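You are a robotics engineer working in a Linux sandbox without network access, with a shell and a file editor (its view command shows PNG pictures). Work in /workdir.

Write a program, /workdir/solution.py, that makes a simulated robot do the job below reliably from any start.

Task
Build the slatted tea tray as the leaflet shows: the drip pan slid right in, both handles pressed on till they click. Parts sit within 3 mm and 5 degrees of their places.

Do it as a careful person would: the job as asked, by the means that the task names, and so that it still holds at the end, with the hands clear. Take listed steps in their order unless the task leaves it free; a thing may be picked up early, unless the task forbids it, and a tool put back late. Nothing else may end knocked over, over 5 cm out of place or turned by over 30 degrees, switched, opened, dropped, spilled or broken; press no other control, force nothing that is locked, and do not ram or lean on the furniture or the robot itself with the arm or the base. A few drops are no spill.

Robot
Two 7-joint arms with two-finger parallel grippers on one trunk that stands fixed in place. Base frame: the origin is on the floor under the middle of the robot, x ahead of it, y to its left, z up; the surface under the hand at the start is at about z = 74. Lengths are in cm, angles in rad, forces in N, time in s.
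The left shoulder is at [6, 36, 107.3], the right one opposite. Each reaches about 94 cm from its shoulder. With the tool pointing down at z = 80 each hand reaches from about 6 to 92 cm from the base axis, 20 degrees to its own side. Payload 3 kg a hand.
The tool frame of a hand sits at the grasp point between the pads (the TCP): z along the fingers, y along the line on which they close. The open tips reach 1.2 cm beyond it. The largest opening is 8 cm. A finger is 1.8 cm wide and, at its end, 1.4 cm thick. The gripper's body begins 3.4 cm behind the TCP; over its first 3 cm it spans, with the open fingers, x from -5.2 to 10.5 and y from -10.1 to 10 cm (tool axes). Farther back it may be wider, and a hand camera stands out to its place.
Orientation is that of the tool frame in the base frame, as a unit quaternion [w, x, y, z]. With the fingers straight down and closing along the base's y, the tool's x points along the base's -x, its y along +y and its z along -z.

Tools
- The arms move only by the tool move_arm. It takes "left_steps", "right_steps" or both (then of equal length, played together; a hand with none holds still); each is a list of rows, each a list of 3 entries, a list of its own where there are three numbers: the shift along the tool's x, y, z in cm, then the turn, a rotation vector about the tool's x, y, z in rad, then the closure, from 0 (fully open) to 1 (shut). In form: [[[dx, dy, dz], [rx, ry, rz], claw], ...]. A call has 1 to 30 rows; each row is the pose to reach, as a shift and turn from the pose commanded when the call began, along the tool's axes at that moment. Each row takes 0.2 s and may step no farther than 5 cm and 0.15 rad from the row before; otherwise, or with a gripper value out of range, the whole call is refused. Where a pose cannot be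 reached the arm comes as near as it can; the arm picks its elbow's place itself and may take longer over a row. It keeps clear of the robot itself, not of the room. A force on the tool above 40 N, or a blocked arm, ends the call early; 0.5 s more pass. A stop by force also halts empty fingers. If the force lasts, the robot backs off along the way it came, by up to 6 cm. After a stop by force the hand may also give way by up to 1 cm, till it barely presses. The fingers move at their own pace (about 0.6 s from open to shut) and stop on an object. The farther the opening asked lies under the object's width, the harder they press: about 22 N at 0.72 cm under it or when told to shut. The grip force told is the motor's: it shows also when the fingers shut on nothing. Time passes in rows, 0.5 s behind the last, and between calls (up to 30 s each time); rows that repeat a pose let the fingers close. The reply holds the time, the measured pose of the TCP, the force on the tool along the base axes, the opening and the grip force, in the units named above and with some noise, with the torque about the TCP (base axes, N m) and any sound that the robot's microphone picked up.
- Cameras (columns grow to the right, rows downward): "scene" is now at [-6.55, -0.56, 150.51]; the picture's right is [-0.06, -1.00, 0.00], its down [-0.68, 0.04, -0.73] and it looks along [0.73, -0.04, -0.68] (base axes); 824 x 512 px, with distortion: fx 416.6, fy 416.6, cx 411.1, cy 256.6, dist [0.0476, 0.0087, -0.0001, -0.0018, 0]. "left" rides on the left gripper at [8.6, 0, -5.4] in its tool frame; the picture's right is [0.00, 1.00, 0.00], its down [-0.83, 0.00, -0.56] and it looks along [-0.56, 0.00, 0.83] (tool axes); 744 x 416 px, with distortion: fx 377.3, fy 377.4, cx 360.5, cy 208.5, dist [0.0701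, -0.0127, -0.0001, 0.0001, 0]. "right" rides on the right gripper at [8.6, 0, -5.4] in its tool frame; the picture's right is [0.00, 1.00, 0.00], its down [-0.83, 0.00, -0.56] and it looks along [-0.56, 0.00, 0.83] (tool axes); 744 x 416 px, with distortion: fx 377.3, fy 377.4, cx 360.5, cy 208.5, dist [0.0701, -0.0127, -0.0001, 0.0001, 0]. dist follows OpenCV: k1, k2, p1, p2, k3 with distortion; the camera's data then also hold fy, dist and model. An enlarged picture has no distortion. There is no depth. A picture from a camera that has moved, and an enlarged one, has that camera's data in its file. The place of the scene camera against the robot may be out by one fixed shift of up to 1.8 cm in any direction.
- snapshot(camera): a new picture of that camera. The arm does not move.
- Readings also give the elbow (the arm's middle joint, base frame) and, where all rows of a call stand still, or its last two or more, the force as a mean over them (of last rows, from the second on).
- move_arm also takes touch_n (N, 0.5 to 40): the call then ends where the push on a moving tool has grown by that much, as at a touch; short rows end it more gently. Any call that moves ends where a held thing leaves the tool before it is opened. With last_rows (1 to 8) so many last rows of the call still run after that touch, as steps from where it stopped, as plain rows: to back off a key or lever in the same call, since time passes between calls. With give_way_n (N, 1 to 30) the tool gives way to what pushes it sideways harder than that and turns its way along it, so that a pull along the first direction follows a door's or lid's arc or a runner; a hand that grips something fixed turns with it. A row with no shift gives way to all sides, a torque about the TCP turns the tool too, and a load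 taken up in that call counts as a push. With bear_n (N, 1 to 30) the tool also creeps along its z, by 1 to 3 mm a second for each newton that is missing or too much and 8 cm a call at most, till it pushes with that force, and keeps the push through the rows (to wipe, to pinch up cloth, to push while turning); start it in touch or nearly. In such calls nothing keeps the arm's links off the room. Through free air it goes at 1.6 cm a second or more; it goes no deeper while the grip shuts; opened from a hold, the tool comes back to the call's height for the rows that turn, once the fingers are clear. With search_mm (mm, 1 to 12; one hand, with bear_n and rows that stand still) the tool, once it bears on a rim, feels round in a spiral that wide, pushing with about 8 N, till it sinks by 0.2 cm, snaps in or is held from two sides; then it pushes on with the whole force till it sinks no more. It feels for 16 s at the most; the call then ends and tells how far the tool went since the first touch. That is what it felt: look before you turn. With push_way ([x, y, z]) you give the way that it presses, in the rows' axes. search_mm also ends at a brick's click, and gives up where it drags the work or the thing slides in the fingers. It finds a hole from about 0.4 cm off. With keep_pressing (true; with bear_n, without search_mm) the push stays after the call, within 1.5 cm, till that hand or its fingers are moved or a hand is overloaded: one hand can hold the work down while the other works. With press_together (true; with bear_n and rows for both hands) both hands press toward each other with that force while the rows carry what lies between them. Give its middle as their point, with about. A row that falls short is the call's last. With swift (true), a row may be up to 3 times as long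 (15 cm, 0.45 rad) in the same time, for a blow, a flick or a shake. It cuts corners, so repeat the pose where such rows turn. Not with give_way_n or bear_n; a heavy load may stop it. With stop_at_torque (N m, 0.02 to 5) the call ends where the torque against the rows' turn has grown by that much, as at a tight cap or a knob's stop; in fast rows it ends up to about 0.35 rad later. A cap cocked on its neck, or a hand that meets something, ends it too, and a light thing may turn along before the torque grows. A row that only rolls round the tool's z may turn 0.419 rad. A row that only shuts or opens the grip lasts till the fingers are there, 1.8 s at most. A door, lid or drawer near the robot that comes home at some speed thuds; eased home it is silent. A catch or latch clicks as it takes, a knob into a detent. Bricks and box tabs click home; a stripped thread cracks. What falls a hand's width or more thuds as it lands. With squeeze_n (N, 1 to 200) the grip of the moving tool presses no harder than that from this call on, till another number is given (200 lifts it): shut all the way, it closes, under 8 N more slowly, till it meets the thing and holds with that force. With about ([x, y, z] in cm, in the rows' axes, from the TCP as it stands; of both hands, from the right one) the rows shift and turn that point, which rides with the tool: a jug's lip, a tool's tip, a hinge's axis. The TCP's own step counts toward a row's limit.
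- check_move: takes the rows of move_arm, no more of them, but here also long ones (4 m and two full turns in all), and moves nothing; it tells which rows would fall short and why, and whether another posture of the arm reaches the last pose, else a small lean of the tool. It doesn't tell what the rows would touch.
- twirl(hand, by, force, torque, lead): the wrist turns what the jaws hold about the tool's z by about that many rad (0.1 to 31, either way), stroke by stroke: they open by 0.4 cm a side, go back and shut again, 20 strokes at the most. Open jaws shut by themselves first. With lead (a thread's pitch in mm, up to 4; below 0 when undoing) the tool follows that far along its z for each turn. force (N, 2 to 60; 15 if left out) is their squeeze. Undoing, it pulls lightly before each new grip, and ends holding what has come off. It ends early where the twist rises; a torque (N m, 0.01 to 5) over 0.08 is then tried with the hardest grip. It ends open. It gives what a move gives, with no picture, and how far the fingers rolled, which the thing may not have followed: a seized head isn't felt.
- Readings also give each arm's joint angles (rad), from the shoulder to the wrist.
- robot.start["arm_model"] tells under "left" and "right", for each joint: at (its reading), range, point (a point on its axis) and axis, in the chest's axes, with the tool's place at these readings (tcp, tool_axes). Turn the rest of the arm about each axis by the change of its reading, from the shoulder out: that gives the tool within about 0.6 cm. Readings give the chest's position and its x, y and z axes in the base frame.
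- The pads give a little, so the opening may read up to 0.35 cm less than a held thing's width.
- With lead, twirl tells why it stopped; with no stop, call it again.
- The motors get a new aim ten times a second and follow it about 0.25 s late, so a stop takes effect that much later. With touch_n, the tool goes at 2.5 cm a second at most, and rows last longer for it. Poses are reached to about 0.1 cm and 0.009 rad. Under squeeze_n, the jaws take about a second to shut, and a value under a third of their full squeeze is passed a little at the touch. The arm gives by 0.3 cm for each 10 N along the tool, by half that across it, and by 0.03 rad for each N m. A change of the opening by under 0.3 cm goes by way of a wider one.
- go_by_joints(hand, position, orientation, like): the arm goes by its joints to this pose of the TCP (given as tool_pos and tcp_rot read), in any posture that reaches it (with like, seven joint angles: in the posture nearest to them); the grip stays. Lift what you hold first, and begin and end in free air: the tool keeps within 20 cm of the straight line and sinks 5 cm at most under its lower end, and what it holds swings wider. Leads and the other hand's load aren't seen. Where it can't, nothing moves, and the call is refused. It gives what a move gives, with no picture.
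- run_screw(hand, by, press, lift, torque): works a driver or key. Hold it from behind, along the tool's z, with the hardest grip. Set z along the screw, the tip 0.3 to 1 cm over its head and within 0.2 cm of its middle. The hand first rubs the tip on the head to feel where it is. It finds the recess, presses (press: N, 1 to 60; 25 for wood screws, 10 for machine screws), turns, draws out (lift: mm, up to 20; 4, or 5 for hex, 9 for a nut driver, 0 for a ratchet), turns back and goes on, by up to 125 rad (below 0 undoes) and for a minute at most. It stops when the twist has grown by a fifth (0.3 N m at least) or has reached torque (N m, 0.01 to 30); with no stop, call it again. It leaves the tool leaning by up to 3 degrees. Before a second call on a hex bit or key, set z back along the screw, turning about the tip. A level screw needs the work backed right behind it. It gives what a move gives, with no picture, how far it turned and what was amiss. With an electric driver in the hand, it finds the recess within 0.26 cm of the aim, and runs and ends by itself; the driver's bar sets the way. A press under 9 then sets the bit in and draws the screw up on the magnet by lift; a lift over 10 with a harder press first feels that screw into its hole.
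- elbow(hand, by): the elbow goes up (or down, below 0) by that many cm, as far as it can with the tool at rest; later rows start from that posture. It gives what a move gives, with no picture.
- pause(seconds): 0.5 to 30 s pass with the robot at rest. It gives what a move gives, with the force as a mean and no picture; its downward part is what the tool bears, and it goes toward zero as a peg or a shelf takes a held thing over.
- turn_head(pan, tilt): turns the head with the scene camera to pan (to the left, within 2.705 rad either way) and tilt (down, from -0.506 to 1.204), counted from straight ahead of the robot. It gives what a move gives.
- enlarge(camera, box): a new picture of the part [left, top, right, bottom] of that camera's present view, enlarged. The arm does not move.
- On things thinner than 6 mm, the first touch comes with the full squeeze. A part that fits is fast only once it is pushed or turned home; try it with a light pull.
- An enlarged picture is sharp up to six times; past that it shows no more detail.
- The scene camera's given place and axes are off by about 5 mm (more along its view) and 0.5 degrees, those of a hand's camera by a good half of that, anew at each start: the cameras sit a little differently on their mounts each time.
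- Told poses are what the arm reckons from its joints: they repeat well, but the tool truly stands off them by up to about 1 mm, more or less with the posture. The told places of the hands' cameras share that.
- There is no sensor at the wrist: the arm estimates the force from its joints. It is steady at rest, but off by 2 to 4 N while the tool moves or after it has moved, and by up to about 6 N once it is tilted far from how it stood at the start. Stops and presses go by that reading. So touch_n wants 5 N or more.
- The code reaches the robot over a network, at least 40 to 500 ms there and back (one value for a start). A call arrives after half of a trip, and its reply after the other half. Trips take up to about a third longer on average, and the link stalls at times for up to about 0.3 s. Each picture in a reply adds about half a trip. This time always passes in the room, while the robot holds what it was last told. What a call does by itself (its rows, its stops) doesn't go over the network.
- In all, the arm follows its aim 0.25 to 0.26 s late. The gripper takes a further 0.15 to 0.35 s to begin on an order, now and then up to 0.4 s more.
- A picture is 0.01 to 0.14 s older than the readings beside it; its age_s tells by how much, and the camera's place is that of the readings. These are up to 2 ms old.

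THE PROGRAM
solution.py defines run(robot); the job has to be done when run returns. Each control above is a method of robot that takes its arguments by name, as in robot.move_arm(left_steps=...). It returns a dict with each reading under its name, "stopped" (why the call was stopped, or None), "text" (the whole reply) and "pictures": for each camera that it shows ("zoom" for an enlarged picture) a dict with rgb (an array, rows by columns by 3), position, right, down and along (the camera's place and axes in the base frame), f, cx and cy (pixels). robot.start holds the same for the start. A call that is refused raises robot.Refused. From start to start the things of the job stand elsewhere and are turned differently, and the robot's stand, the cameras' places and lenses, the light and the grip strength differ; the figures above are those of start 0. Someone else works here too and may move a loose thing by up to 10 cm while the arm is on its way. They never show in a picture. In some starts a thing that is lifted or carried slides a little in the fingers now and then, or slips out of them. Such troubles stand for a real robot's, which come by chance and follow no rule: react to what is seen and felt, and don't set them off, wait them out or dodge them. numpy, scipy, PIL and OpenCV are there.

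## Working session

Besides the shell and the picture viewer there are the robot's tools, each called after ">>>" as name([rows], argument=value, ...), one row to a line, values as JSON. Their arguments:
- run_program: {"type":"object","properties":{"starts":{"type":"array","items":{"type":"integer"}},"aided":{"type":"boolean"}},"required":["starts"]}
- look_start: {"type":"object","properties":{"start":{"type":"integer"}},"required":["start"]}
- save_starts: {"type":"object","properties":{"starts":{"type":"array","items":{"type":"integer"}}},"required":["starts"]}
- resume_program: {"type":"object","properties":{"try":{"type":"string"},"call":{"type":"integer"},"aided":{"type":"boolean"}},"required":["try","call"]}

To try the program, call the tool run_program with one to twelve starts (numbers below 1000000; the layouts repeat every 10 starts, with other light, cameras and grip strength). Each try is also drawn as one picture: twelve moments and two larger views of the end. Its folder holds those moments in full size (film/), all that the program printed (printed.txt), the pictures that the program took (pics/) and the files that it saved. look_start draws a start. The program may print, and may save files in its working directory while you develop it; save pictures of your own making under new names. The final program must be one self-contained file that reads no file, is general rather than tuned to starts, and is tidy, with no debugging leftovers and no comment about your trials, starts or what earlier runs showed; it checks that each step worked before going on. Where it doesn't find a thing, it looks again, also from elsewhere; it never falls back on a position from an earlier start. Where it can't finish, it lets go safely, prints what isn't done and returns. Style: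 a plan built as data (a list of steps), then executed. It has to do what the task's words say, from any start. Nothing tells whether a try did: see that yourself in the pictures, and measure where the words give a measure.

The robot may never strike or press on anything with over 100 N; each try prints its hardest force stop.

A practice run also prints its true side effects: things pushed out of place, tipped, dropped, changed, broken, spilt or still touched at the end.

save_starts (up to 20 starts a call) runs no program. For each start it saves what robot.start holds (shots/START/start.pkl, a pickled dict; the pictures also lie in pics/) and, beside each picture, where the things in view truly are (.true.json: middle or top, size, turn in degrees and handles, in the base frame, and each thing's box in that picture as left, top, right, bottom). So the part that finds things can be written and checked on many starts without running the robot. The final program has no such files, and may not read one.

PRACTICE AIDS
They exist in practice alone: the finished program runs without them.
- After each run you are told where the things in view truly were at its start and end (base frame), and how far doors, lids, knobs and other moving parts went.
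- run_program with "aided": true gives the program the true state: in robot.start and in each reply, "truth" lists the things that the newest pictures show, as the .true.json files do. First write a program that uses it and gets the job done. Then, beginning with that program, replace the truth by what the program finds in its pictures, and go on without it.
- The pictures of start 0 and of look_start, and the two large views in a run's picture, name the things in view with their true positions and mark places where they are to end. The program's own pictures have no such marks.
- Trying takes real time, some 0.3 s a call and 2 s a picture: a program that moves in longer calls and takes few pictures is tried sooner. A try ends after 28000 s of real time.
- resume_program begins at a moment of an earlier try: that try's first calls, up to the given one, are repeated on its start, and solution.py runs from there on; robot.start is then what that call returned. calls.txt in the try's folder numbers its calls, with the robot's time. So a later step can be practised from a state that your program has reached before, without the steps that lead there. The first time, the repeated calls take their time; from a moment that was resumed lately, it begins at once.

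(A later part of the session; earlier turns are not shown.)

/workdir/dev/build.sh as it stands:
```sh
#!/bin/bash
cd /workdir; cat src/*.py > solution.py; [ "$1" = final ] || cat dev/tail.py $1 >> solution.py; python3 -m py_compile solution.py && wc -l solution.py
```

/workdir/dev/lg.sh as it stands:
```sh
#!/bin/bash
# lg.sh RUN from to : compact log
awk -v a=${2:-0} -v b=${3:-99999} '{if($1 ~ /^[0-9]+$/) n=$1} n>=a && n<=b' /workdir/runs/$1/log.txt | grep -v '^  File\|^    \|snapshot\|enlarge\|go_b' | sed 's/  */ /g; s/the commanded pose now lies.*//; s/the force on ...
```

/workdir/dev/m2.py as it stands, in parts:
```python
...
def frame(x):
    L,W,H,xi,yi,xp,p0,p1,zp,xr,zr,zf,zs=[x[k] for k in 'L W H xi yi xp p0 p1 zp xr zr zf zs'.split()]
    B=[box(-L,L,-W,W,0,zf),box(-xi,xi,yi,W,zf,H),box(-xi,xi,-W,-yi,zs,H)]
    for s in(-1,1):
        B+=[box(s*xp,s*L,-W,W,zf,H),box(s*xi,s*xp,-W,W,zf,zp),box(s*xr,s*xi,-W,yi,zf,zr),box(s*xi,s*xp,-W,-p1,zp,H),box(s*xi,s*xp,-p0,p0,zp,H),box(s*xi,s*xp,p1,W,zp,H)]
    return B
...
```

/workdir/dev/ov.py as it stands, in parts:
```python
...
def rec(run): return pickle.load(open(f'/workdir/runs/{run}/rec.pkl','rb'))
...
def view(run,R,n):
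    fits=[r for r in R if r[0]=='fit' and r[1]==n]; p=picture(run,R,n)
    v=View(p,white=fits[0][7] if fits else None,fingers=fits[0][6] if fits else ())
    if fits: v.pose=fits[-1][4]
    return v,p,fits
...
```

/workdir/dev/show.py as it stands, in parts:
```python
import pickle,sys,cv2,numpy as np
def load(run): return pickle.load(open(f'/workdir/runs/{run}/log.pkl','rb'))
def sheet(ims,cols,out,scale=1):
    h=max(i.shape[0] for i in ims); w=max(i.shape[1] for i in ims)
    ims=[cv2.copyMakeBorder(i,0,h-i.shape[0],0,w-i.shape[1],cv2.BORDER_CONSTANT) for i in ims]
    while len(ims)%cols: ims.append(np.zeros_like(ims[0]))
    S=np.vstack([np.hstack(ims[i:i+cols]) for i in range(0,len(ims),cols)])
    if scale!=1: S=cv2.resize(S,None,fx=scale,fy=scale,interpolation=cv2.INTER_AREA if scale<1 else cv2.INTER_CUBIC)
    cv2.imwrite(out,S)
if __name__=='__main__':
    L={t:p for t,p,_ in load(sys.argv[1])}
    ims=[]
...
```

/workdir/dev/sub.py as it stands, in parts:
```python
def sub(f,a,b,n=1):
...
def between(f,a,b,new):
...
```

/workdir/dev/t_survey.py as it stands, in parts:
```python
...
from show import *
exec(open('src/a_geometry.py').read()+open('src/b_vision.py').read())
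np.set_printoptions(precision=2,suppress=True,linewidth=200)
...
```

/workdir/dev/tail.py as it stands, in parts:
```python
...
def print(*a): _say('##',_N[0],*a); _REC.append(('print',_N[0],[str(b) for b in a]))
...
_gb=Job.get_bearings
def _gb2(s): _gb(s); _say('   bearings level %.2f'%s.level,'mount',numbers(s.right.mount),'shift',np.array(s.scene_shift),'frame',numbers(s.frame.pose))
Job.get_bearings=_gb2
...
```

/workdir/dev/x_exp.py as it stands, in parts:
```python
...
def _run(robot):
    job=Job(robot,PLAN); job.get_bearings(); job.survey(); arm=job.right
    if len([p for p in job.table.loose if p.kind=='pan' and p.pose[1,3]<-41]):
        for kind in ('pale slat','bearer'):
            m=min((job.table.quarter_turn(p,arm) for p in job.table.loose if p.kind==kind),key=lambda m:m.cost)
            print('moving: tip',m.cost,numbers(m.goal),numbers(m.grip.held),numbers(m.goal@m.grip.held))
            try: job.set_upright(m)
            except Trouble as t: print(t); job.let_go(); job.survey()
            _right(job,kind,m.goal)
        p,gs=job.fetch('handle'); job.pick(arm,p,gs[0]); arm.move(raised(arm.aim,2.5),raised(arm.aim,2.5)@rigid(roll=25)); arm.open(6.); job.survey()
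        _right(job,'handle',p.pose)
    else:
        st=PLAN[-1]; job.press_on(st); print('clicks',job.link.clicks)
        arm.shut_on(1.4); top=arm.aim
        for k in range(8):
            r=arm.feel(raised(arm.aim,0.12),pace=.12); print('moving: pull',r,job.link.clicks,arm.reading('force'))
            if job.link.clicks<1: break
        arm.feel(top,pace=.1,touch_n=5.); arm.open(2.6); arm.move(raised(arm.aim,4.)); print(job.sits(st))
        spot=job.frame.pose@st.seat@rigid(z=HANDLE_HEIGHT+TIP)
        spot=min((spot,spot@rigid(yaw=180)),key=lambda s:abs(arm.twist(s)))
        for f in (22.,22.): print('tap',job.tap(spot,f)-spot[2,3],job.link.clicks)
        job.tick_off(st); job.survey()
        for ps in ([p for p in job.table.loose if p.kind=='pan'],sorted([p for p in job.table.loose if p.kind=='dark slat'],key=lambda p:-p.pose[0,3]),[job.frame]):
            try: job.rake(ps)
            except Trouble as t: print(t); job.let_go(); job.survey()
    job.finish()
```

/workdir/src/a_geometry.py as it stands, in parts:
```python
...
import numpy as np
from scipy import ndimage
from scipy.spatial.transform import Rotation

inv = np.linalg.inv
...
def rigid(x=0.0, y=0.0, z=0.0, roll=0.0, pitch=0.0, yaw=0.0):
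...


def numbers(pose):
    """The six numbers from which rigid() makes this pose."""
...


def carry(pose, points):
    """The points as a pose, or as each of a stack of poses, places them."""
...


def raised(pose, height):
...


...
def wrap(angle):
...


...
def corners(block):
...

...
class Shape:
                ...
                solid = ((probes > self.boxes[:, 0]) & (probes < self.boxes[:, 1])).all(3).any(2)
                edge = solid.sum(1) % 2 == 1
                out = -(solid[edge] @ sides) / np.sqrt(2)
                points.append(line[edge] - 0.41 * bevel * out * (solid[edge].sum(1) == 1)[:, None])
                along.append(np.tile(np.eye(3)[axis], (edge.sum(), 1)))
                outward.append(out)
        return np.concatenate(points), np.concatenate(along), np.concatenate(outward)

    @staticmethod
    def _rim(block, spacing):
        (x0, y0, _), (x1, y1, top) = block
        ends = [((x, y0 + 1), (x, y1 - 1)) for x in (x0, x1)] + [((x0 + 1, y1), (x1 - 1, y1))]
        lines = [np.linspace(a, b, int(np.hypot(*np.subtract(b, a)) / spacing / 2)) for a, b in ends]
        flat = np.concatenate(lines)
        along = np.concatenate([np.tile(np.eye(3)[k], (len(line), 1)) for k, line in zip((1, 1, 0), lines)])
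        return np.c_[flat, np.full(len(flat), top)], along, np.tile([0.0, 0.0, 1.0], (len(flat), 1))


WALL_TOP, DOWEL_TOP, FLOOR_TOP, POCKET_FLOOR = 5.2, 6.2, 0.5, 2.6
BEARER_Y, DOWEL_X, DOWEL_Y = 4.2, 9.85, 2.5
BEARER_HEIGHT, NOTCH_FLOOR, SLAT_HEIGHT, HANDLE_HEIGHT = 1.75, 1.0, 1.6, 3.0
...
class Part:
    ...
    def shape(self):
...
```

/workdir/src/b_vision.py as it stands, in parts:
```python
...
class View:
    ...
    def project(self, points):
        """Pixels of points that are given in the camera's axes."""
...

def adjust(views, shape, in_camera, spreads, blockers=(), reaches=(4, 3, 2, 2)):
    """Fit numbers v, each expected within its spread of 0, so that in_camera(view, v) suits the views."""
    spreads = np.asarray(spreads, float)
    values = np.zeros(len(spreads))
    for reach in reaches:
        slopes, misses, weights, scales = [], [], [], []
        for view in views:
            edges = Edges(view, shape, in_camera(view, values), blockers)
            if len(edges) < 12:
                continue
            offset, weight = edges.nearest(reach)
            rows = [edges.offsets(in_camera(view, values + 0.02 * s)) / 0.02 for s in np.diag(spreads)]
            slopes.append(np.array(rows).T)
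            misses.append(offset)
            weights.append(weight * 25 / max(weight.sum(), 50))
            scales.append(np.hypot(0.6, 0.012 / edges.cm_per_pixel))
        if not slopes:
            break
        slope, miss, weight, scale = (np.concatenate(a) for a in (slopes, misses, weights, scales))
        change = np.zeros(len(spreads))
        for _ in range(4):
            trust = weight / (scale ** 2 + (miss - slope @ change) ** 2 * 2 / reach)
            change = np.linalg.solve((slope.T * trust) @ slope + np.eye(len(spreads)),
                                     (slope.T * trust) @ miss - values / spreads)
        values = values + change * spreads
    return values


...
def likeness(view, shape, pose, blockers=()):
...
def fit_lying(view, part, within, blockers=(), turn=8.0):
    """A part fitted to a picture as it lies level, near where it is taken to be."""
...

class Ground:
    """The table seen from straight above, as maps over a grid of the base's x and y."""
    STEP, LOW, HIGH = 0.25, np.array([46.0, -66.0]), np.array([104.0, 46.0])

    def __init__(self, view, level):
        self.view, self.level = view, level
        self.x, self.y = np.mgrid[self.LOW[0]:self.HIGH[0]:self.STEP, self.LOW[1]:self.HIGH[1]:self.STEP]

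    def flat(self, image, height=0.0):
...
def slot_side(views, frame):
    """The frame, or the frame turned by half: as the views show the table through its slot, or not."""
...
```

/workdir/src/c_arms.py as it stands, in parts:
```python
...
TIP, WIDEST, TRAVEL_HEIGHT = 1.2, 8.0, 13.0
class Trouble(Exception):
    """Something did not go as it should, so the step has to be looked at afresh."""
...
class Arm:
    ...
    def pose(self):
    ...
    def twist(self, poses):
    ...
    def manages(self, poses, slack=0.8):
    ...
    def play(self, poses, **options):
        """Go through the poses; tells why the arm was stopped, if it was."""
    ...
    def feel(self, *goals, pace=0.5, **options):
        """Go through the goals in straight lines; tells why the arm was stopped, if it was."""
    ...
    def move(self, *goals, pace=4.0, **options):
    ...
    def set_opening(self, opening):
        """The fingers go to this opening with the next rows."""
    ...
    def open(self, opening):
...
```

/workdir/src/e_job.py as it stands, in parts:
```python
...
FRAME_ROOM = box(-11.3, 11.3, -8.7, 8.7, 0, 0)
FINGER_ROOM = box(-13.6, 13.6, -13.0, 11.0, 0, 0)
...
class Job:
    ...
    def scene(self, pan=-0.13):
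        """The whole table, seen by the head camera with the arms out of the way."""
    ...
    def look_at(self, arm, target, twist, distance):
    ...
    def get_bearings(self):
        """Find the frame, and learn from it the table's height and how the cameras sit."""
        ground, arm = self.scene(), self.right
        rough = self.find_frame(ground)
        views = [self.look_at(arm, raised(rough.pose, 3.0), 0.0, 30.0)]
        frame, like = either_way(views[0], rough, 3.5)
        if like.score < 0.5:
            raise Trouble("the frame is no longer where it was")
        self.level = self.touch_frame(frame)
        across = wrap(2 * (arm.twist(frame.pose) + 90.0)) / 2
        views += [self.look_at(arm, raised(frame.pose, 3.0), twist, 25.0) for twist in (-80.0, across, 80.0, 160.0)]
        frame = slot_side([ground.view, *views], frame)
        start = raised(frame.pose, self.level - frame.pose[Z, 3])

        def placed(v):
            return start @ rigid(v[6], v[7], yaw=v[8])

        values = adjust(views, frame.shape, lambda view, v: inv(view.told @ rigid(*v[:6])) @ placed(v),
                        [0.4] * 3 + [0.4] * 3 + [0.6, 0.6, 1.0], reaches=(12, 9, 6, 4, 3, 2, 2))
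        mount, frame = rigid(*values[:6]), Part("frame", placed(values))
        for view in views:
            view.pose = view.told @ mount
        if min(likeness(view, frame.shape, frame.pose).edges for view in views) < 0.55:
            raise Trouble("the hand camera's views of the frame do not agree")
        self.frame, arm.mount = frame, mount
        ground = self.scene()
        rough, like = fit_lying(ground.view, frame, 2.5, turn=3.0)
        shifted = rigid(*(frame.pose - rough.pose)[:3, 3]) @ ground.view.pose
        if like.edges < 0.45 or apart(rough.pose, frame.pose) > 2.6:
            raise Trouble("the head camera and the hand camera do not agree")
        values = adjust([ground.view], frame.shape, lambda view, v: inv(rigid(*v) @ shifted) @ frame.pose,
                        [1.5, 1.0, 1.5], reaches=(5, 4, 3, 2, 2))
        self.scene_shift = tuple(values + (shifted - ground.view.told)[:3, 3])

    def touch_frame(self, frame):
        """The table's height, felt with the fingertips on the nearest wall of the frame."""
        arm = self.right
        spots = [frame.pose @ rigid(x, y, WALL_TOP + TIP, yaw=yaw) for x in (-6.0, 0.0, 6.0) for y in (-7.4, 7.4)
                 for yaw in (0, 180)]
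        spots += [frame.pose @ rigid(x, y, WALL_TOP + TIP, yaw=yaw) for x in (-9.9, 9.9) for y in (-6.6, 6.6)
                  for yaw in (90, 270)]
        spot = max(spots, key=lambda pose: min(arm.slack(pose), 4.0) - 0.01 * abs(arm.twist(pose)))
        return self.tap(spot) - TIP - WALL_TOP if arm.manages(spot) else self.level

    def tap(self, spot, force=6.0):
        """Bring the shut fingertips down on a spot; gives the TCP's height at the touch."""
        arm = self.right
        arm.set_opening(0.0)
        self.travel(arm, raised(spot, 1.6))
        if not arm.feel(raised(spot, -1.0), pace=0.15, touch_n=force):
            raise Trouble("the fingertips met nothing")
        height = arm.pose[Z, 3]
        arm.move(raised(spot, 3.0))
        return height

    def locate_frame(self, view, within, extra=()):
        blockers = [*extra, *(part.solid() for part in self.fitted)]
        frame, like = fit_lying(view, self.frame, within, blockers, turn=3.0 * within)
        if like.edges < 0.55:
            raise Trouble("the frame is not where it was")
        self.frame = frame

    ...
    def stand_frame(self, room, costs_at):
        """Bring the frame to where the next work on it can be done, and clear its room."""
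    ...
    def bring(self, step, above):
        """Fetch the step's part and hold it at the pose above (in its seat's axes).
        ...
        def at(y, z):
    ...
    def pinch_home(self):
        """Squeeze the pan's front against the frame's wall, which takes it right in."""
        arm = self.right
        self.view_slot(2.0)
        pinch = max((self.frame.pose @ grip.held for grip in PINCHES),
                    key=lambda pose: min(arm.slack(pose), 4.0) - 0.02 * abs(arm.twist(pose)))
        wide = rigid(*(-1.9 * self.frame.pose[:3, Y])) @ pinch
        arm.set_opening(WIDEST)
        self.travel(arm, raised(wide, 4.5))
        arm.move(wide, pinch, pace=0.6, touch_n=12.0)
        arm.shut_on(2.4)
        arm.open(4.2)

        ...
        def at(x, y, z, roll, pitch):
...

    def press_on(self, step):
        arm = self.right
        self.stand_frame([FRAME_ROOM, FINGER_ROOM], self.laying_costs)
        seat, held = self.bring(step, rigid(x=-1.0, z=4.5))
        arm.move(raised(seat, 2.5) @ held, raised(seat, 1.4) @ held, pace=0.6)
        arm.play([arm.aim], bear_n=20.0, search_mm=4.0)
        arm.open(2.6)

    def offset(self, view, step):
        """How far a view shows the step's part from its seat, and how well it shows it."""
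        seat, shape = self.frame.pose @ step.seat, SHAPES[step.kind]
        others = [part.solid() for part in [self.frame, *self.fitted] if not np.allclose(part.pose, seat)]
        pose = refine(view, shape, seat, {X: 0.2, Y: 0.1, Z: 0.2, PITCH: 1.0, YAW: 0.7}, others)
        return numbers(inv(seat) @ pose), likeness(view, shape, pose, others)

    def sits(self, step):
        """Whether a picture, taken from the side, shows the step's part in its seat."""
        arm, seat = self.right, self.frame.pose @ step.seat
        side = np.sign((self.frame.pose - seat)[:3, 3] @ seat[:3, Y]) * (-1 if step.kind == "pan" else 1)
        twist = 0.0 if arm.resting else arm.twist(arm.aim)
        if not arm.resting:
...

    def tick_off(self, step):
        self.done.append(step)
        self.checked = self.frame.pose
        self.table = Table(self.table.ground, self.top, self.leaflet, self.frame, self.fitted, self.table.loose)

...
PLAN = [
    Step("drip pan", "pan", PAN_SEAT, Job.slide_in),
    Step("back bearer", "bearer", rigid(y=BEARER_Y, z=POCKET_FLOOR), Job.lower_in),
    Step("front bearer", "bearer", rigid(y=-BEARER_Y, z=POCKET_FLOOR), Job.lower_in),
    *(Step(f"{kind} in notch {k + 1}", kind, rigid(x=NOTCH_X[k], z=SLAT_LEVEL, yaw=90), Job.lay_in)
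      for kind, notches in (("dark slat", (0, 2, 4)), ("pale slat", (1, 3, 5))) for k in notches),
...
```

```bash
cd /workdir; dev/lg.sh 013_start30 0 30 200; dev/lg.sh 013_start31 54 80 220; python3 dev/ov.py 013_start30 6,13,15,17,19 0.4 3
```

```text
3 r turn 0 {'pan': -0.13, 'tilt': 0.72} [ 49.99 -37. 121.99 0. 0. 0. ] w 8.0 F [-0.6, 0.3, 1.4] t 4.0 
7 r move 5 [ 75.18 -10.56 96.52 0.06 0.34 20.04] w 8.0 F [0.1, 0.0, 0.2] t 9.3 
 fit 8 frame [ 81.26 -9.98 74. 0. 0. -88.91] [0.95 0.95 0.88] 1053
 fit 8 frame [81.28 -9.98 74. 0. 0. 91.07] [0.89 0.68 0.88] 1000
9 r move 6 [ 74.88 -20.07 82.08 0.11 -0. 1.26] w 0.0 F [-0.2, -0.1, 0.5] t 12.2 
10 r move 18 {'touch_n': 6.0} [ 74.92 -19.99 80.51 0.11 -0. 1.26] w 0.0 F [-0.2, 0.6, 1.7] t 15.4 stopped in row 13 (right hand): TOUCH; 
11 r move 1 [ 74.8 -20.03 83.29 0.11 -0. 1.26] w 0.0 F [-0.3, 0.4, -0.3] t 16.2 
12 r move 10 [ 77.75 -5.64 92.35 -0.2 -0.12 -61.34] w 0.0 F [0.5, 1.3, -0.7] t 18.8 
14 r move 9 [ 75.88 -10.03 92.28 -0. -0.23 1.26] w 0.0 F [0.5, 1.1, 0.8] t 21.4 
16 r move 14 [ 81.19 -15.51 92.41 -0.06 0.25 98.92] w 0.0 F [-0.3, 0.4, -1.3] t 24.9 
18 r move 11 [ 79.95 -12.24 92.36 -0. 0.11 179.2 ] w 0.0 F [1.2, 0.2, -0.8] t 28.1 
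 fit 8 frame [ 81.03 -10.06 74.11 0. 0. -89.01] [0.67 0.87 0.73] 1055
 fit 13 frame [ 81.03 -10.06 74.11 0. 0. -89.01] [ 0.52 0.51 -0.09] 722
 fit 15 frame [ 81.03 -10.06 74.11 0. 0. -89.01] [0.57 0.83 0.44] 1030
 fit 17 frame [ 81.03 -10.06 74.11 0. 0. -89.01] [0.53 0.24 0.5 ] 798
 fit 19 frame [ 81.03 -10.06 74.11 0. 0. -89.01] [0.45 0.01 0. ] 772
Traceback (most recent call last):
<run_path>.Trouble: the hand camera's views of the frame do not agree

54 r move 18 [ 76.9 -22.59 86.76 -0.15 -0.21 20.28] w 1.32 F [0.5, 0.3, -0.1] t 115.6 
 fit 55 handle [ 76.82 -22.64 83.94 0.33 0.58 20.06] [0.85 0.89 0.87] 97
## 55 moving: held [-0.1 -0.02 0.08 0.48 0.78 -0.22] 0.85466915
 fit 55 frame [ 74.5 -12.91 74.18 0. 0. -69.83] [0.94 0.9 0.86] 379
56 r move 6 [ 77.94 -22.07 83.6 -0.61 -0.82 20.29] w 1.32 F [-0.4, 0.7, -0.7] t 118.1 
57 r move 1 {'bear_n': 20.0, 'search_mm': 4.0} [ 77.8 -22.23 82.35 -0.45 -1.2 20.4 ] w 1.32 F [-0.4, 1.4, 2.4] t 122.4 stopped in row 1 (right hand): it sank and bears again, or is held from two sides; the commanded pose
58 r move 1 [ 77.8 -22.24 82.35 -0.45 -1.2 20.4 ] w 2.61 F [0.4, 1.4, 0.8] t 123.7 
## 58 clicks 1
59 r move 1 [ 77.81 -22.24 82.36 -0.45 -1.2 20.4 ] w 1.32 F [0.4, 1.3, 0.7] t 125.0 
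60 r move 2 [ 77.79 -22.24 82.36 -0.45 -1.2 20.4 ] w 1.32 F [0.5, 1.2, -1.2] t 126.1 
## 60 moving: pull None 1 [0.5, 1.2, -1.2]
61 r move 2 [ 77.78 -22.21 82.49 -0.56 -1.18 20.4 ] w 1.32 F [-0.6, 0.2, -2.8] t 127.1 
## 61 moving: pull None 1 [-0.6, 0.2, -2.8]
62 r move 2 [ 77.83 -22.23 82.59 -0.56 -1.18 20.4 ] w 1.32 F [-0.5, 0.3, -3.2] t 128.3 
## 62 moving: pull None 1 [-0.5, 0.3, -3.2]
63 r move 2 [ 77.8 -22.22 82.69 -0.67 -1.16 20.4 ] w 1.32 F [-0.5, 0.7, -3.6] t 129.4 
## 63 moving: pull None 1 [-0.5, 0.7, -3.6]
64 r move 2 [ 77.82 -22.24 82.79 -0.67 -1.16 20.4 ] w 1.32 F [0.1, 0.2, -3.5] t 130.5 
## 64 moving: pull None 1 [0.1, 0.2, -3.5]
65 r move 2 [ 77.82 -22.22 82.9 -0.67 -1.16 20.4 ] w 1.32 F [-0.4, 0.6, -3.5] t 131.5 
## 65 moving: pull None 1 [-0.4, 0.6, -3.5]
66 r move 2 [ 77.82 -22.24 83. -0.67 -1.16 20.4 ] w 1.32 F [-1.0, 0.2, -3.6] t 132.7 
## 66 moving: pull None 1 [-1.0, 0.2, -3.6]
67 r move 2 [ 77.82 -22.23 83.1 -0.81 -1.25 20.4 ] w 1.32 F [-1.1, -0.3, -4.0] t 133.7 
## 67 moving: pull None 1 [-1.1, -0.3, -4.0]
68 r move 8 {'touch_n': 5.0} [ 77.85 -22.3 82.49 -0.45 -1.2 20.4 ] w 1.32 F [-0.2, 0.9, -0.3] t 136.0 heard: pop
69 r move 1 [ 77.85 -22.19 82.5 -0.45 -1.2 20.4 ] w 2.61 F [-1.3, 0.4, 0.3] t 137.3 
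70 r move 2 [ 77.77 -22.25 86.44 -0.45 -1.2 20.4 ] w 2.61 F [-0.2, 1.2, -0.2] t 138.3 
71 r move 2 [ 77.77 -22.25 90.49 -0.45 -1.2 20.4 ] w 2.61 F [-0.8, -0.4, -0.2] t 139.4 
72 r move 3 [ 72.18 -17.31 93.24 0.22 -0.05 25.77] w 7.95 F [0.9, 0.4, -1.4] t 140.7 
 fit 73 frame [ 74.62 -13.15 74.18 0. 0. -69.78] [0.89 0.94 0.85] 1010
 fit 73 handle [ 78. -22.36 79.49 0. 0.02 20.19] [0.9 0.95 0.84] 229
## 73 moving: right handle [-0.02 0.04 0.11 0. 0.02 -0.03] 0.9
## 73 True
74 r move 4 [ 78.03 -22.41 85.18 0.09 -0.13 20.04] w 0.0 F [-0.1, 0.6, 0.6] t 143.2 
75 r move 18 {'touch_n': 22.0} [ 78.08 -22.38 83.58 0.09 -0.13 20.04] w 0.0 F [-5.9, -0.8, 15.7] t 147.5 heard: snap
Traceback (most recent call last):
<run_path>.Trouble: the fingertips met nothing
Traceback (most recent call last):
  File "/workdir/dev/ov.py", line 20, in <module>
    v,p,fits=view(run,R,int(t.rstrip('rc')));im=p['rgb'][:,:,::-1].copy()
             ~~~~^^^^^^^^^^^^^^^^^^^^^^^^^^^
  File "/workdir/dev/ov.py", line 13, in view
    fits=[r for r in R if r[0]=='fit' and r[1]==n]; p=picture(run,R,n)
                                                      ~~~~~~~^^^^^^^^^
  File "/workdir/dev/ov.py", line 8, in picture
    c=[r for r in R if r[0]=='call' and r[1]==n][0]; (cam,p),=c[4]['pictures'].items()
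                                                     ^^^^^^^^
ValueError: not enough values to unpack (expected 1, got 0)
```

View /workdir/pics/a.png

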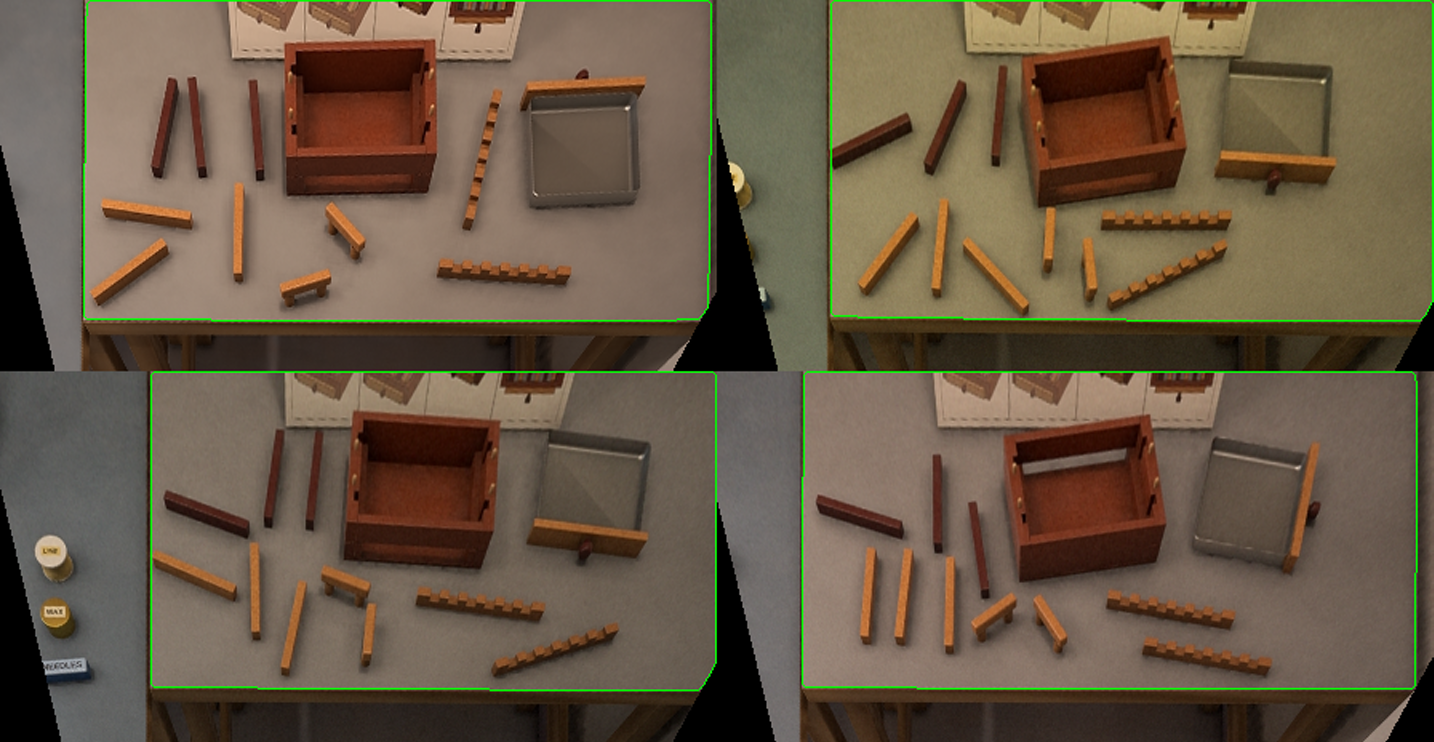

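```bash
cd /workdir && python3 - <<'E'
import sys; sys.path.insert(0,'/workdir/dev')
from sub import sub, between
A,B,C,D,J='src/a_geometry.py','src/b_vision.py','src/c_arms.py','src/d_table.py','src/e_job.py'
sub(A,'from scipy import ndimage\n','from scipy import ndimage, optimize\n')
sub(B,'blockers=(), reaches=(4, 3, 2, 2)):\n    """Fit numbers v','blockers=(), reaches=(4, 3, 2, 2), guess=0.0):\n    """Fit numbers v')
sub(B,'    values = np.zeros(len(spreads))\n    for reach','    values = np.zeros(len(spreads)) + guess\n    for reach')
sub(B,'''class Ground:''','''def calibrate(views, frame):
    """How a hand camera truly sits, and where the frame stands, from views of the frame from several sides."""
    marks, spreads = corners(frame.shape.body), np.array([0.4] * 6 + [0.6, 0.6, 1.0])
    seen = [view.pixels(carry(fit_lying(view, frame, 2.0, turn=3.0)[0].pose, marks)) for view in views]

    def placed(v):
        return frame.pose @ rigid(v[6], v[7], yaw=v[8])

    def in_camera(view, v):
        return inv(view.told @ rigid(*v[:6])) @ placed(v)

    def misses(v):
        pixels = [view.project(carry(in_camera(view, v), marks)) for view in views]
        return np.r_[v / spreads, np.subtract(pixels, seen).ravel() / 6]

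    guess = optimize.least_squares(misses, np.zeros(9), loss="soft_l1").x
    values = adjust(views, frame.shape, in_camera, spreads, reaches=(8, 6, 4, 3, 2, 2), guess=guess)
    return rigid(*values[:6]), frame.at(placed(values))


class Ground:''')
between(J,'''        start = raised(frame.pose, self.level''','''        for view in views:
            view.pose = view.told''','''        mount, frame = calibrate(views, frame.at(raised(frame.pose, self.level - frame.pose[Z, 3])))
''')
sub(J,'''        across = wrap(''','''        arm.set_opening(WIDEST)
        across = wrap(''')
between(J,'''    def press_on(self, step):''','''    def offset(self''','''    def press_on(self, step):
        """A handle is felt onto its dowels and pressed till it clicks."""
        arm = self.right
        self.stand_frame([FRAME_ROOM, FINGER_ROOM], self.laying_costs)
        seat, held = self.bring(step, rigid(x=-1.0, z=4.5))
        arm.move(raised(seat, 2.5) @ held, raised(seat, 1.4) @ held, pace=0.6)
        arm.play([arm.aim], bear_n=20.0, search_mm=4.0)
        arm.open(2.6)

    def click_home(self, step):
        """Press with the fingertips on handles that sit in place, till each of them has been heard to hold."""
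        arm, handles = self.right, [other for other in (step, *self.done) if other.kind == "handle"]
        for handle, x in itertools.product(handles, (0.0, -1.5, 1.5)):
            if self.link.clicks < len(handles):
                spots = [self.frame.pose @ handle.seat @ rigid(x, 0, HANDLE_HEIGHT + TIP, yaw=yaw) for yaw in (0, 180)]
                self.tap(min(spots, key=lambda spot: abs(arm.twist(spot) - 30)), 22.0, 1.2)
        if self.link.clicks < len(handles):
            raise Trouble("it has not clicked home")

''')
sub(J,'''    def tap(self, spot, force=6.0):
        """Bring the shut fingertips down on a spot; gives the TCP's height at the touch."""''','''    def tap(self, spot, force, depth):
        """Bring the shut fingertips down on a spot; gives the TCP's height where they met that force, if they did."""''')
between(J,'''        if not arm.feel(raised(spot, -1.0), pace=0.15''','''    def locate_frame(''','''        height = arm.pose[Z, 3] if arm.feel(raised(spot, -depth), pace=0.15, touch_n=force) else None
        arm.move(raised(spot, 3.0))
        return height

''')
sub(J,'''        return self.tap(spot) - TIP - WALL_TOP if arm.manages(spot) else self.level
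''','''        height = self.tap(spot, 6.0, 1.0) if arm.manages(spot) else spot[Z, 3]
        if height is None:
            raise Trouble("the fingertips did not meet the frame")
        return height - TIP - WALL_TOP
''')
sub(J,'''    def tick_off(self, step):
''','''    def tick_off(self, step):
        self.click_home(step)
''')
E
cat > dev/t_cal.py <<'E'
import sys; sys.path.insert(0,'dev')
from ov import *
for run in sys.argv[1:]:
    R=rec(run); ns=[r[1] for r in R if r[0]=='call' and r[2]=='snapshot' and r[3]['camera']=='right'][:5]
    vs=[view(run,R,n)[0] for n in ns]
    for v in vs: v.pose=v.told
    f=[r for r in R if r[0]=='fit' and r[1]==ns[0]]; F=max(f[:2],key=lambda r:sum(r[8][:3]))[3]; F[2,3]=74.12
    m,fr=calibrate(vs,slot_side(vs,Part('frame',F)))
    for v in vs: v.pose=v.told@m
    print(run,numbers(m),numbers(fr.pose),np.array([likeness(v,fr.shape,fr.pose).edges for v in vs]))
E
python3 dev/t_cal.py 013_start30 013_start31 012_start20 012_start22 012_start23 012_start25 012_start27 012_start28 011_start11 011_start16
```

```text
013_start30 [ 0.3   0.37  0.24 -0.18  0.04  0.2 ] [ 81.62  -9.52  74.12   0.     0.   -89.1 ] [0.93 0.85 0.91 0.9  0.85]
013_start31 [-0.28  0.01 -0.21  0.05 -0.06  0.15] [  80.39   -7.01   74.12    0.      0.   -102.51] [0.92 0.95 0.9  0.94 0.8 ]
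012_start20 [ 0.14  0.38 -0.06  0.11  0.06 -0.03] [ 81.6   -9.49  74.12   0.     0.   -88.72] [0.86 0.85 0.93 0.87 0.91]
012_start22 [-0.06  0.15  0.17  0.13  0.24  0.16] [  80.89   -9.06   74.12    0.      0.   -111.03] [0.93 0.9  0.85 0.76 0.9 ]
012_start23 [-0.1   0.13  0.58 -0.13 -0.33 -0.13] [ 81.01 -13.82  74.12   0.     0.   -80.53] [0.92 0.9  0.94 0.84 0.9 ]
012_start25 [ 0.12 -0.06  0.54 -0.03 -0.15  0.27] [  80.28  -16.18   74.12    0.      0.   -176.69] [0.86 0.86 0.87 0.91 0.84]
012_start27 [-0.03  0.21 -0.69  0.17 -0.15  0.32] [ 81.78 -19.03  74.12   0.     0.   -93.19] [0.92 0.93 0.96 0.8  0.92]
012_start28 [ 0.27 -0.08  0.05 -0.02 -0.17  0.14] [ 80.26 -14.39  74.12   0.     0.   -91.98] [0.9  0.89 0.93 0.83 0.89]
011_start11 [ 0.02  0.09 -0.33 -0.11  0.13 -0.22] [  80.39   -7.15   74.12    0.      0.   -102.43] [0.89 0.98 0.97 0.86 0.94]
011_start16 [-0.03  0.04  0.36 -0.23 -0.07 -0.12] [ 79.77 -12.36  74.12   0.     0.   -88.8 ] [0.9  0.88 0.94 0.79 0.88]
```

```bash
cd /workdir && python3 - <<'E'
import sys; sys.path.insert(0,'/workdir/dev')
from sub import sub, between
A,B,C,D,J='src/a_geometry.py','src/b_vision.py','src/c_arms.py','src/d_table.py','src/e_job.py'
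between(J,'''        mount, frame = calibrate(''','''        ground = self.scene()
        rough, like''','''        self.frame = frame = self.learn_mount(arm, views, frame.at(raised(frame.pose, self.level - frame.pose[Z, 3])))
        self.learn_mount(self.left, [self.look_at(self.left, raised(frame.pose, 3.0), twist, 28.0)
                                     for twist in (-70.0, 0.0, 70.0)], frame)
''')
sub(J,'''    def touch_frame(self, frame):''','''    @staticmethod
    def learn_mount(arm, views, frame):
        mount, frame = calibrate(views, frame)
        for view in views:
            view.pose = view.told @ mount
        if any(like.count > 200 and like.edges < 0.55 for like in (likeness(v, frame.shape, frame.pose) for v in views)):
            raise Trouble(f"the {arm.side} camera's views of the frame do not agree")
        arm.mount = mount
        return frame

    def touch_frame(self, frame):''')
sub('dev/tail.py',"'mount',numbers(s.right.mount),","'mount',numbers(s.right.mount),numbers(s.left.mount),")
between('dev/x_exp.py',"        st=PLAN[-1]","        for ps in (","")
E
sed -n '/def get_bearings/,/def tap/p' src/e_job.py; dev/build.sh dev/x_exp.py
```

```text
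    def get_bearings(self):
        """Find the frame, and learn from it the table's height and how the cameras sit."""
        ground, arm = self.scene(), self.right
        rough = self.find_frame(ground)
        views = [self.look_at(arm, raised(rough.pose, 3.0), 0.0, 30.0)]
        frame, like = either_way(views[0], rough, 3.5)
        if like.score < 0.5:
            raise Trouble("the frame is no longer where it was")
        self.level = self.touch_frame(frame)
        arm.set_opening(WIDEST)
        across = wrap(2 * (arm.twist(frame.pose) + 90.0)) / 2
        views += [self.look_at(arm, raised(frame.pose, 3.0), twist, 25.0) for twist in (-80.0, across, 80.0, 160.0)]
        frame = slot_side([ground.view, *views], frame)
        self.frame = frame = self.learn_mount(arm, views, frame.at(raised(frame.pose, self.level - frame.pose[Z, 3])))
        self.learn_mount(self.left, [self.look_at(self.left, raised(frame.pose, 3.0), twist, 28.0)
                                     for twist in (-70.0, 0.0, 70.0)], frame)
        ground = self.scene()
        rough, like = fit_lying(ground.view, frame, 2.5, turn=3.0)
        shifted = rigid(*(frame.pose - rough.pose)[:3, 3]) @ ground.view.pose
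        if like.edges < 0.45 or apart(rough.pose, frame.pose) > 2.6:
            raise Trouble("the head camera and the hand camera do not agree")
        values = adjust([ground.view], frame.shape, lambda view, v: inv(rigid(*v) @ shifted) @ frame.pose,
                        [1.5, 1.0, 1.5], reaches=(5, 4, 3, 2, 2))
        self.scene_shift = tuple(values + (shifted - ground.view.told)[:3, 3])

    @staticmethod
    def learn_mount(arm, views, frame):
        mount, frame = calibrate(views, frame)
        for view in views:
            view.pose = view.told @ mount
        if any(like.count > 200 and like.edges < 0.55 for like in (likeness(v, frame.shape, frame.pose) for v in views)):
            raise Trouble(f"the {arm.side} camera's views of the frame do not agree")
        arm.mount = mount
        return frame

    def touch_frame(self, frame):
        """The table's height, felt with the fingertips on the nearest wall of the frame."""
        arm = self.right
        spots = [frame.pose @ rigid(x, y, WALL_TOP + TIP, yaw=yaw) for x in (-6.0, 0.0, 6.0) for y in (-7.4, 7.4)
                 for yaw in (0, 180)]
        spots += [frame.pose @ rigid(x, y, WALL_TOP + TIP, yaw=yaw) for x in (-9.9, 9.9) for y in (-6.6, 6.6)
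                  for yaw in (90, 270)]
        spot = max(spots, key=lambda pose: min(arm.slack(pose), 4.0) - 0.01 * abs(arm.twist(pose)))
        height = self.tap(spot, 6.0, 1.0) if arm.manages(spot) else spot[Z, 3]
        if height is None:
            raise Trouble("the fingertips did not meet the frame")
        return height - TIP - WALL_TOP

    def tap(self, spot, force, depth):
1663 solution.py
```

>>> run_program(starts=[30,31])

```text
start 30: the program ran to its end; ended at 288 s after 118 calls; force stops 1, the hardest at 40 N; side effects: tt handle1 is still touched; picture: runs/014_start30/film.png
truly, at the start (base frame, cm): tea tray frame middle [81.6, -9.5, 77.1], turned -89.0 degrees; drip pan middle [80.8, -42.9, 75.3], turned 93.0 degrees; notched bearer middle [61.2, -31.4, 74.9], turned -93.0 degrees; notched bearer middle [77.8, -28.1, 74.9], turned 168.0 degrees; dark slat middle [82.3, 5.6, 74.8], turned -85.0 degrees; pale slat middle [67.1, 8.2, 74.8], turned 90.0 degrees; dark slat middle [82.8, 14.5, 74.8], turned 97.0 degrees; pale slat middle [69.9, 21.9, 74.8], turned 172.0 degrees; dark slat middle [82.7, 19.4, 74.8], turned 79.0 degrees; pale slat middle [61.2, 24.6, 74.8], turned 37.0 degrees; tray handle middle [58.1, -1.9, 75.5], turned 17.0 degrees; tray handle middle [66.4, -7.7, 75.5], turned -48.0 degrees; needle case middle [58.0, 45.5, 72.9], turned -85.0 degrees; wax tin middle [66.0, 46.5, 73.0], turned -90.0 degrees; reel middle [75.0, 47.0, 73.2], turned -90.0 degrees; kit box inner wall middle [66.0, 56.9, 72.1], turned to -0.0 degrees (shut 90.0, open 0.0)
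truly, at the end (base frame, cm): tea tray frame middle [81.6, -9.5, 77.1], turned -89.0 degrees; drip pan middle [80.8, -42.9, 75.3], turned 93.0 degrees; notched bearer middle [57.2, -18.9, 74.9], turned 135.0 degrees; notched bearer middle [77.8, -28.1, 74.9], turned 168.0 degrees; dark slat middle [82.3, 5.6, 74.8], turned -85.0 degrees; pale slat middle [57.2, -11.4, 74.8], turned 45.0 degrees; dark slat middle [82.8, 14.5, 74.8], turned 97.0 degrees; pale slat middle [69.9, 21.9, 74.8], turned 172.0 degrees; dark slat middle [82.7, 19.4, 74.8], turned 79.0 degrees; pale slat middle [61.2, 24.6, 74.8], turned 37.0 degrees; tray handle middle [58.1, -1.9, 75.5], turned 17.0 degrees; tray handle middle [66.1, -7.2, 78.2], turned -47.0 degrees; tray leaflet middle [103.1, -11.7, 87.3], turned -90.0 degrees
truly, parts that move: kit box inner wall turns from 90 (shut) to 0 (open) degrees: -0 at the start, -0 to -0 on the way, -0 at the end
EXC Trouble('the right hand did not get there (stopped in row 5 (right hand): the force on the tool passed its limit at 40 N (the readings are from after the stop); the commanded pose is now the measured one)') at call 118
32 rolling the pale slat back
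53 rolling the pale slat back
72 rolling the bearer back
93 rolling the bearer back

start 31: the program ran to its end; ended at 87 s after 42 calls; force stops 0; side effects: none; picture: runs/014_start31/film.png
truly, at the start (base frame, cm): tea tray frame middle [80.4, -7.0, 77.1], turned -102.0 degrees; drip pan middle [81.4, -36.2, 75.3], turned -100.0 degrees; notched bearer middle [58.9, -23.8, 74.9], turned 88.0 degrees; notched bearer middle [64.2, -35.6, 74.9], turned 100.0 degrees; dark slat middle [84.1, 7.9, 74.8], turned -96.0 degrees; pale slat middle [64.8, 8.9, 74.8], turned -87.0 degrees; dark slat middle [83.3, 12.7, 74.8], turned -101.0 degrees; pale slat middle [69.0, 20.1, 74.8], turned -93.0 degrees; dark slat middle [92.9, 20.5, 74.8], turned -106.0 degrees; pale slat middle [77.0, 26.2, 74.8], turned 66.0 degrees; tray handle middle [61.3, 2.3, 75.5], turned -70.0 degrees; tray handle middle [63.0, -7.6, 75.5], turned -23.0 degrees; needle case middle [58.0, 45.5, 72.9], turned -85.0 degrees; wax tin middle [66.0, 46.5, 73.0], turned -90.0 degrees
truly, at the end (base frame, cm): tea tray frame middle [80.4, -6.6, 77.1], turned -103.0 degrees; drip pan middle [77.9, -30.8, 75.3], turned -90.0 degrees; notched bearer middle [58.9, -23.8, 74.9], turned 88.0 degrees; notched bearer middle [64.2, -35.6, 74.9], turned 100.0 degrees; dark slat middle [84.1, 7.9, 74.8], turned -96.0 degrees; pale slat middle [64.8, 8.9, 74.8], turned -87.0 degrees; dark slat middle [83.3, 12.7, 74.8], turned -101.0 degrees; pale slat middle [69.0, 20.1, 74.8], turned -93.0 degrees; dark slat middle [92.9, 20.5, 74.8], turned -106.0 degrees; pale slat middle [77.0, 26.2, 74.8], turned 66.0 degrees; tray handle middle [61.3, 2.3, 75.5], turned -70.0 degrees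; tray handle middle [63.0, -7.6, 75.5], turned -23.0 degrees
truly, parts that move: kit box inner wall turns from 90 (shut) to 0 (open) degrees: -0 at the start, -0 to -0 on the way, -0 at the end
32 drawing the pan nearer with the right hand
40 the dark slat cannot be moved from where it lies
41 the frame cannot be moved from where it lies
42 Not done: drip pan, back bearer, front bearer, dark slat in notch 1, dark slat in notch 3, dark slat in notch 5, pale slat in notch 2, pale slat in notch 4, pale slat in notch 6, left handle, right handle
```

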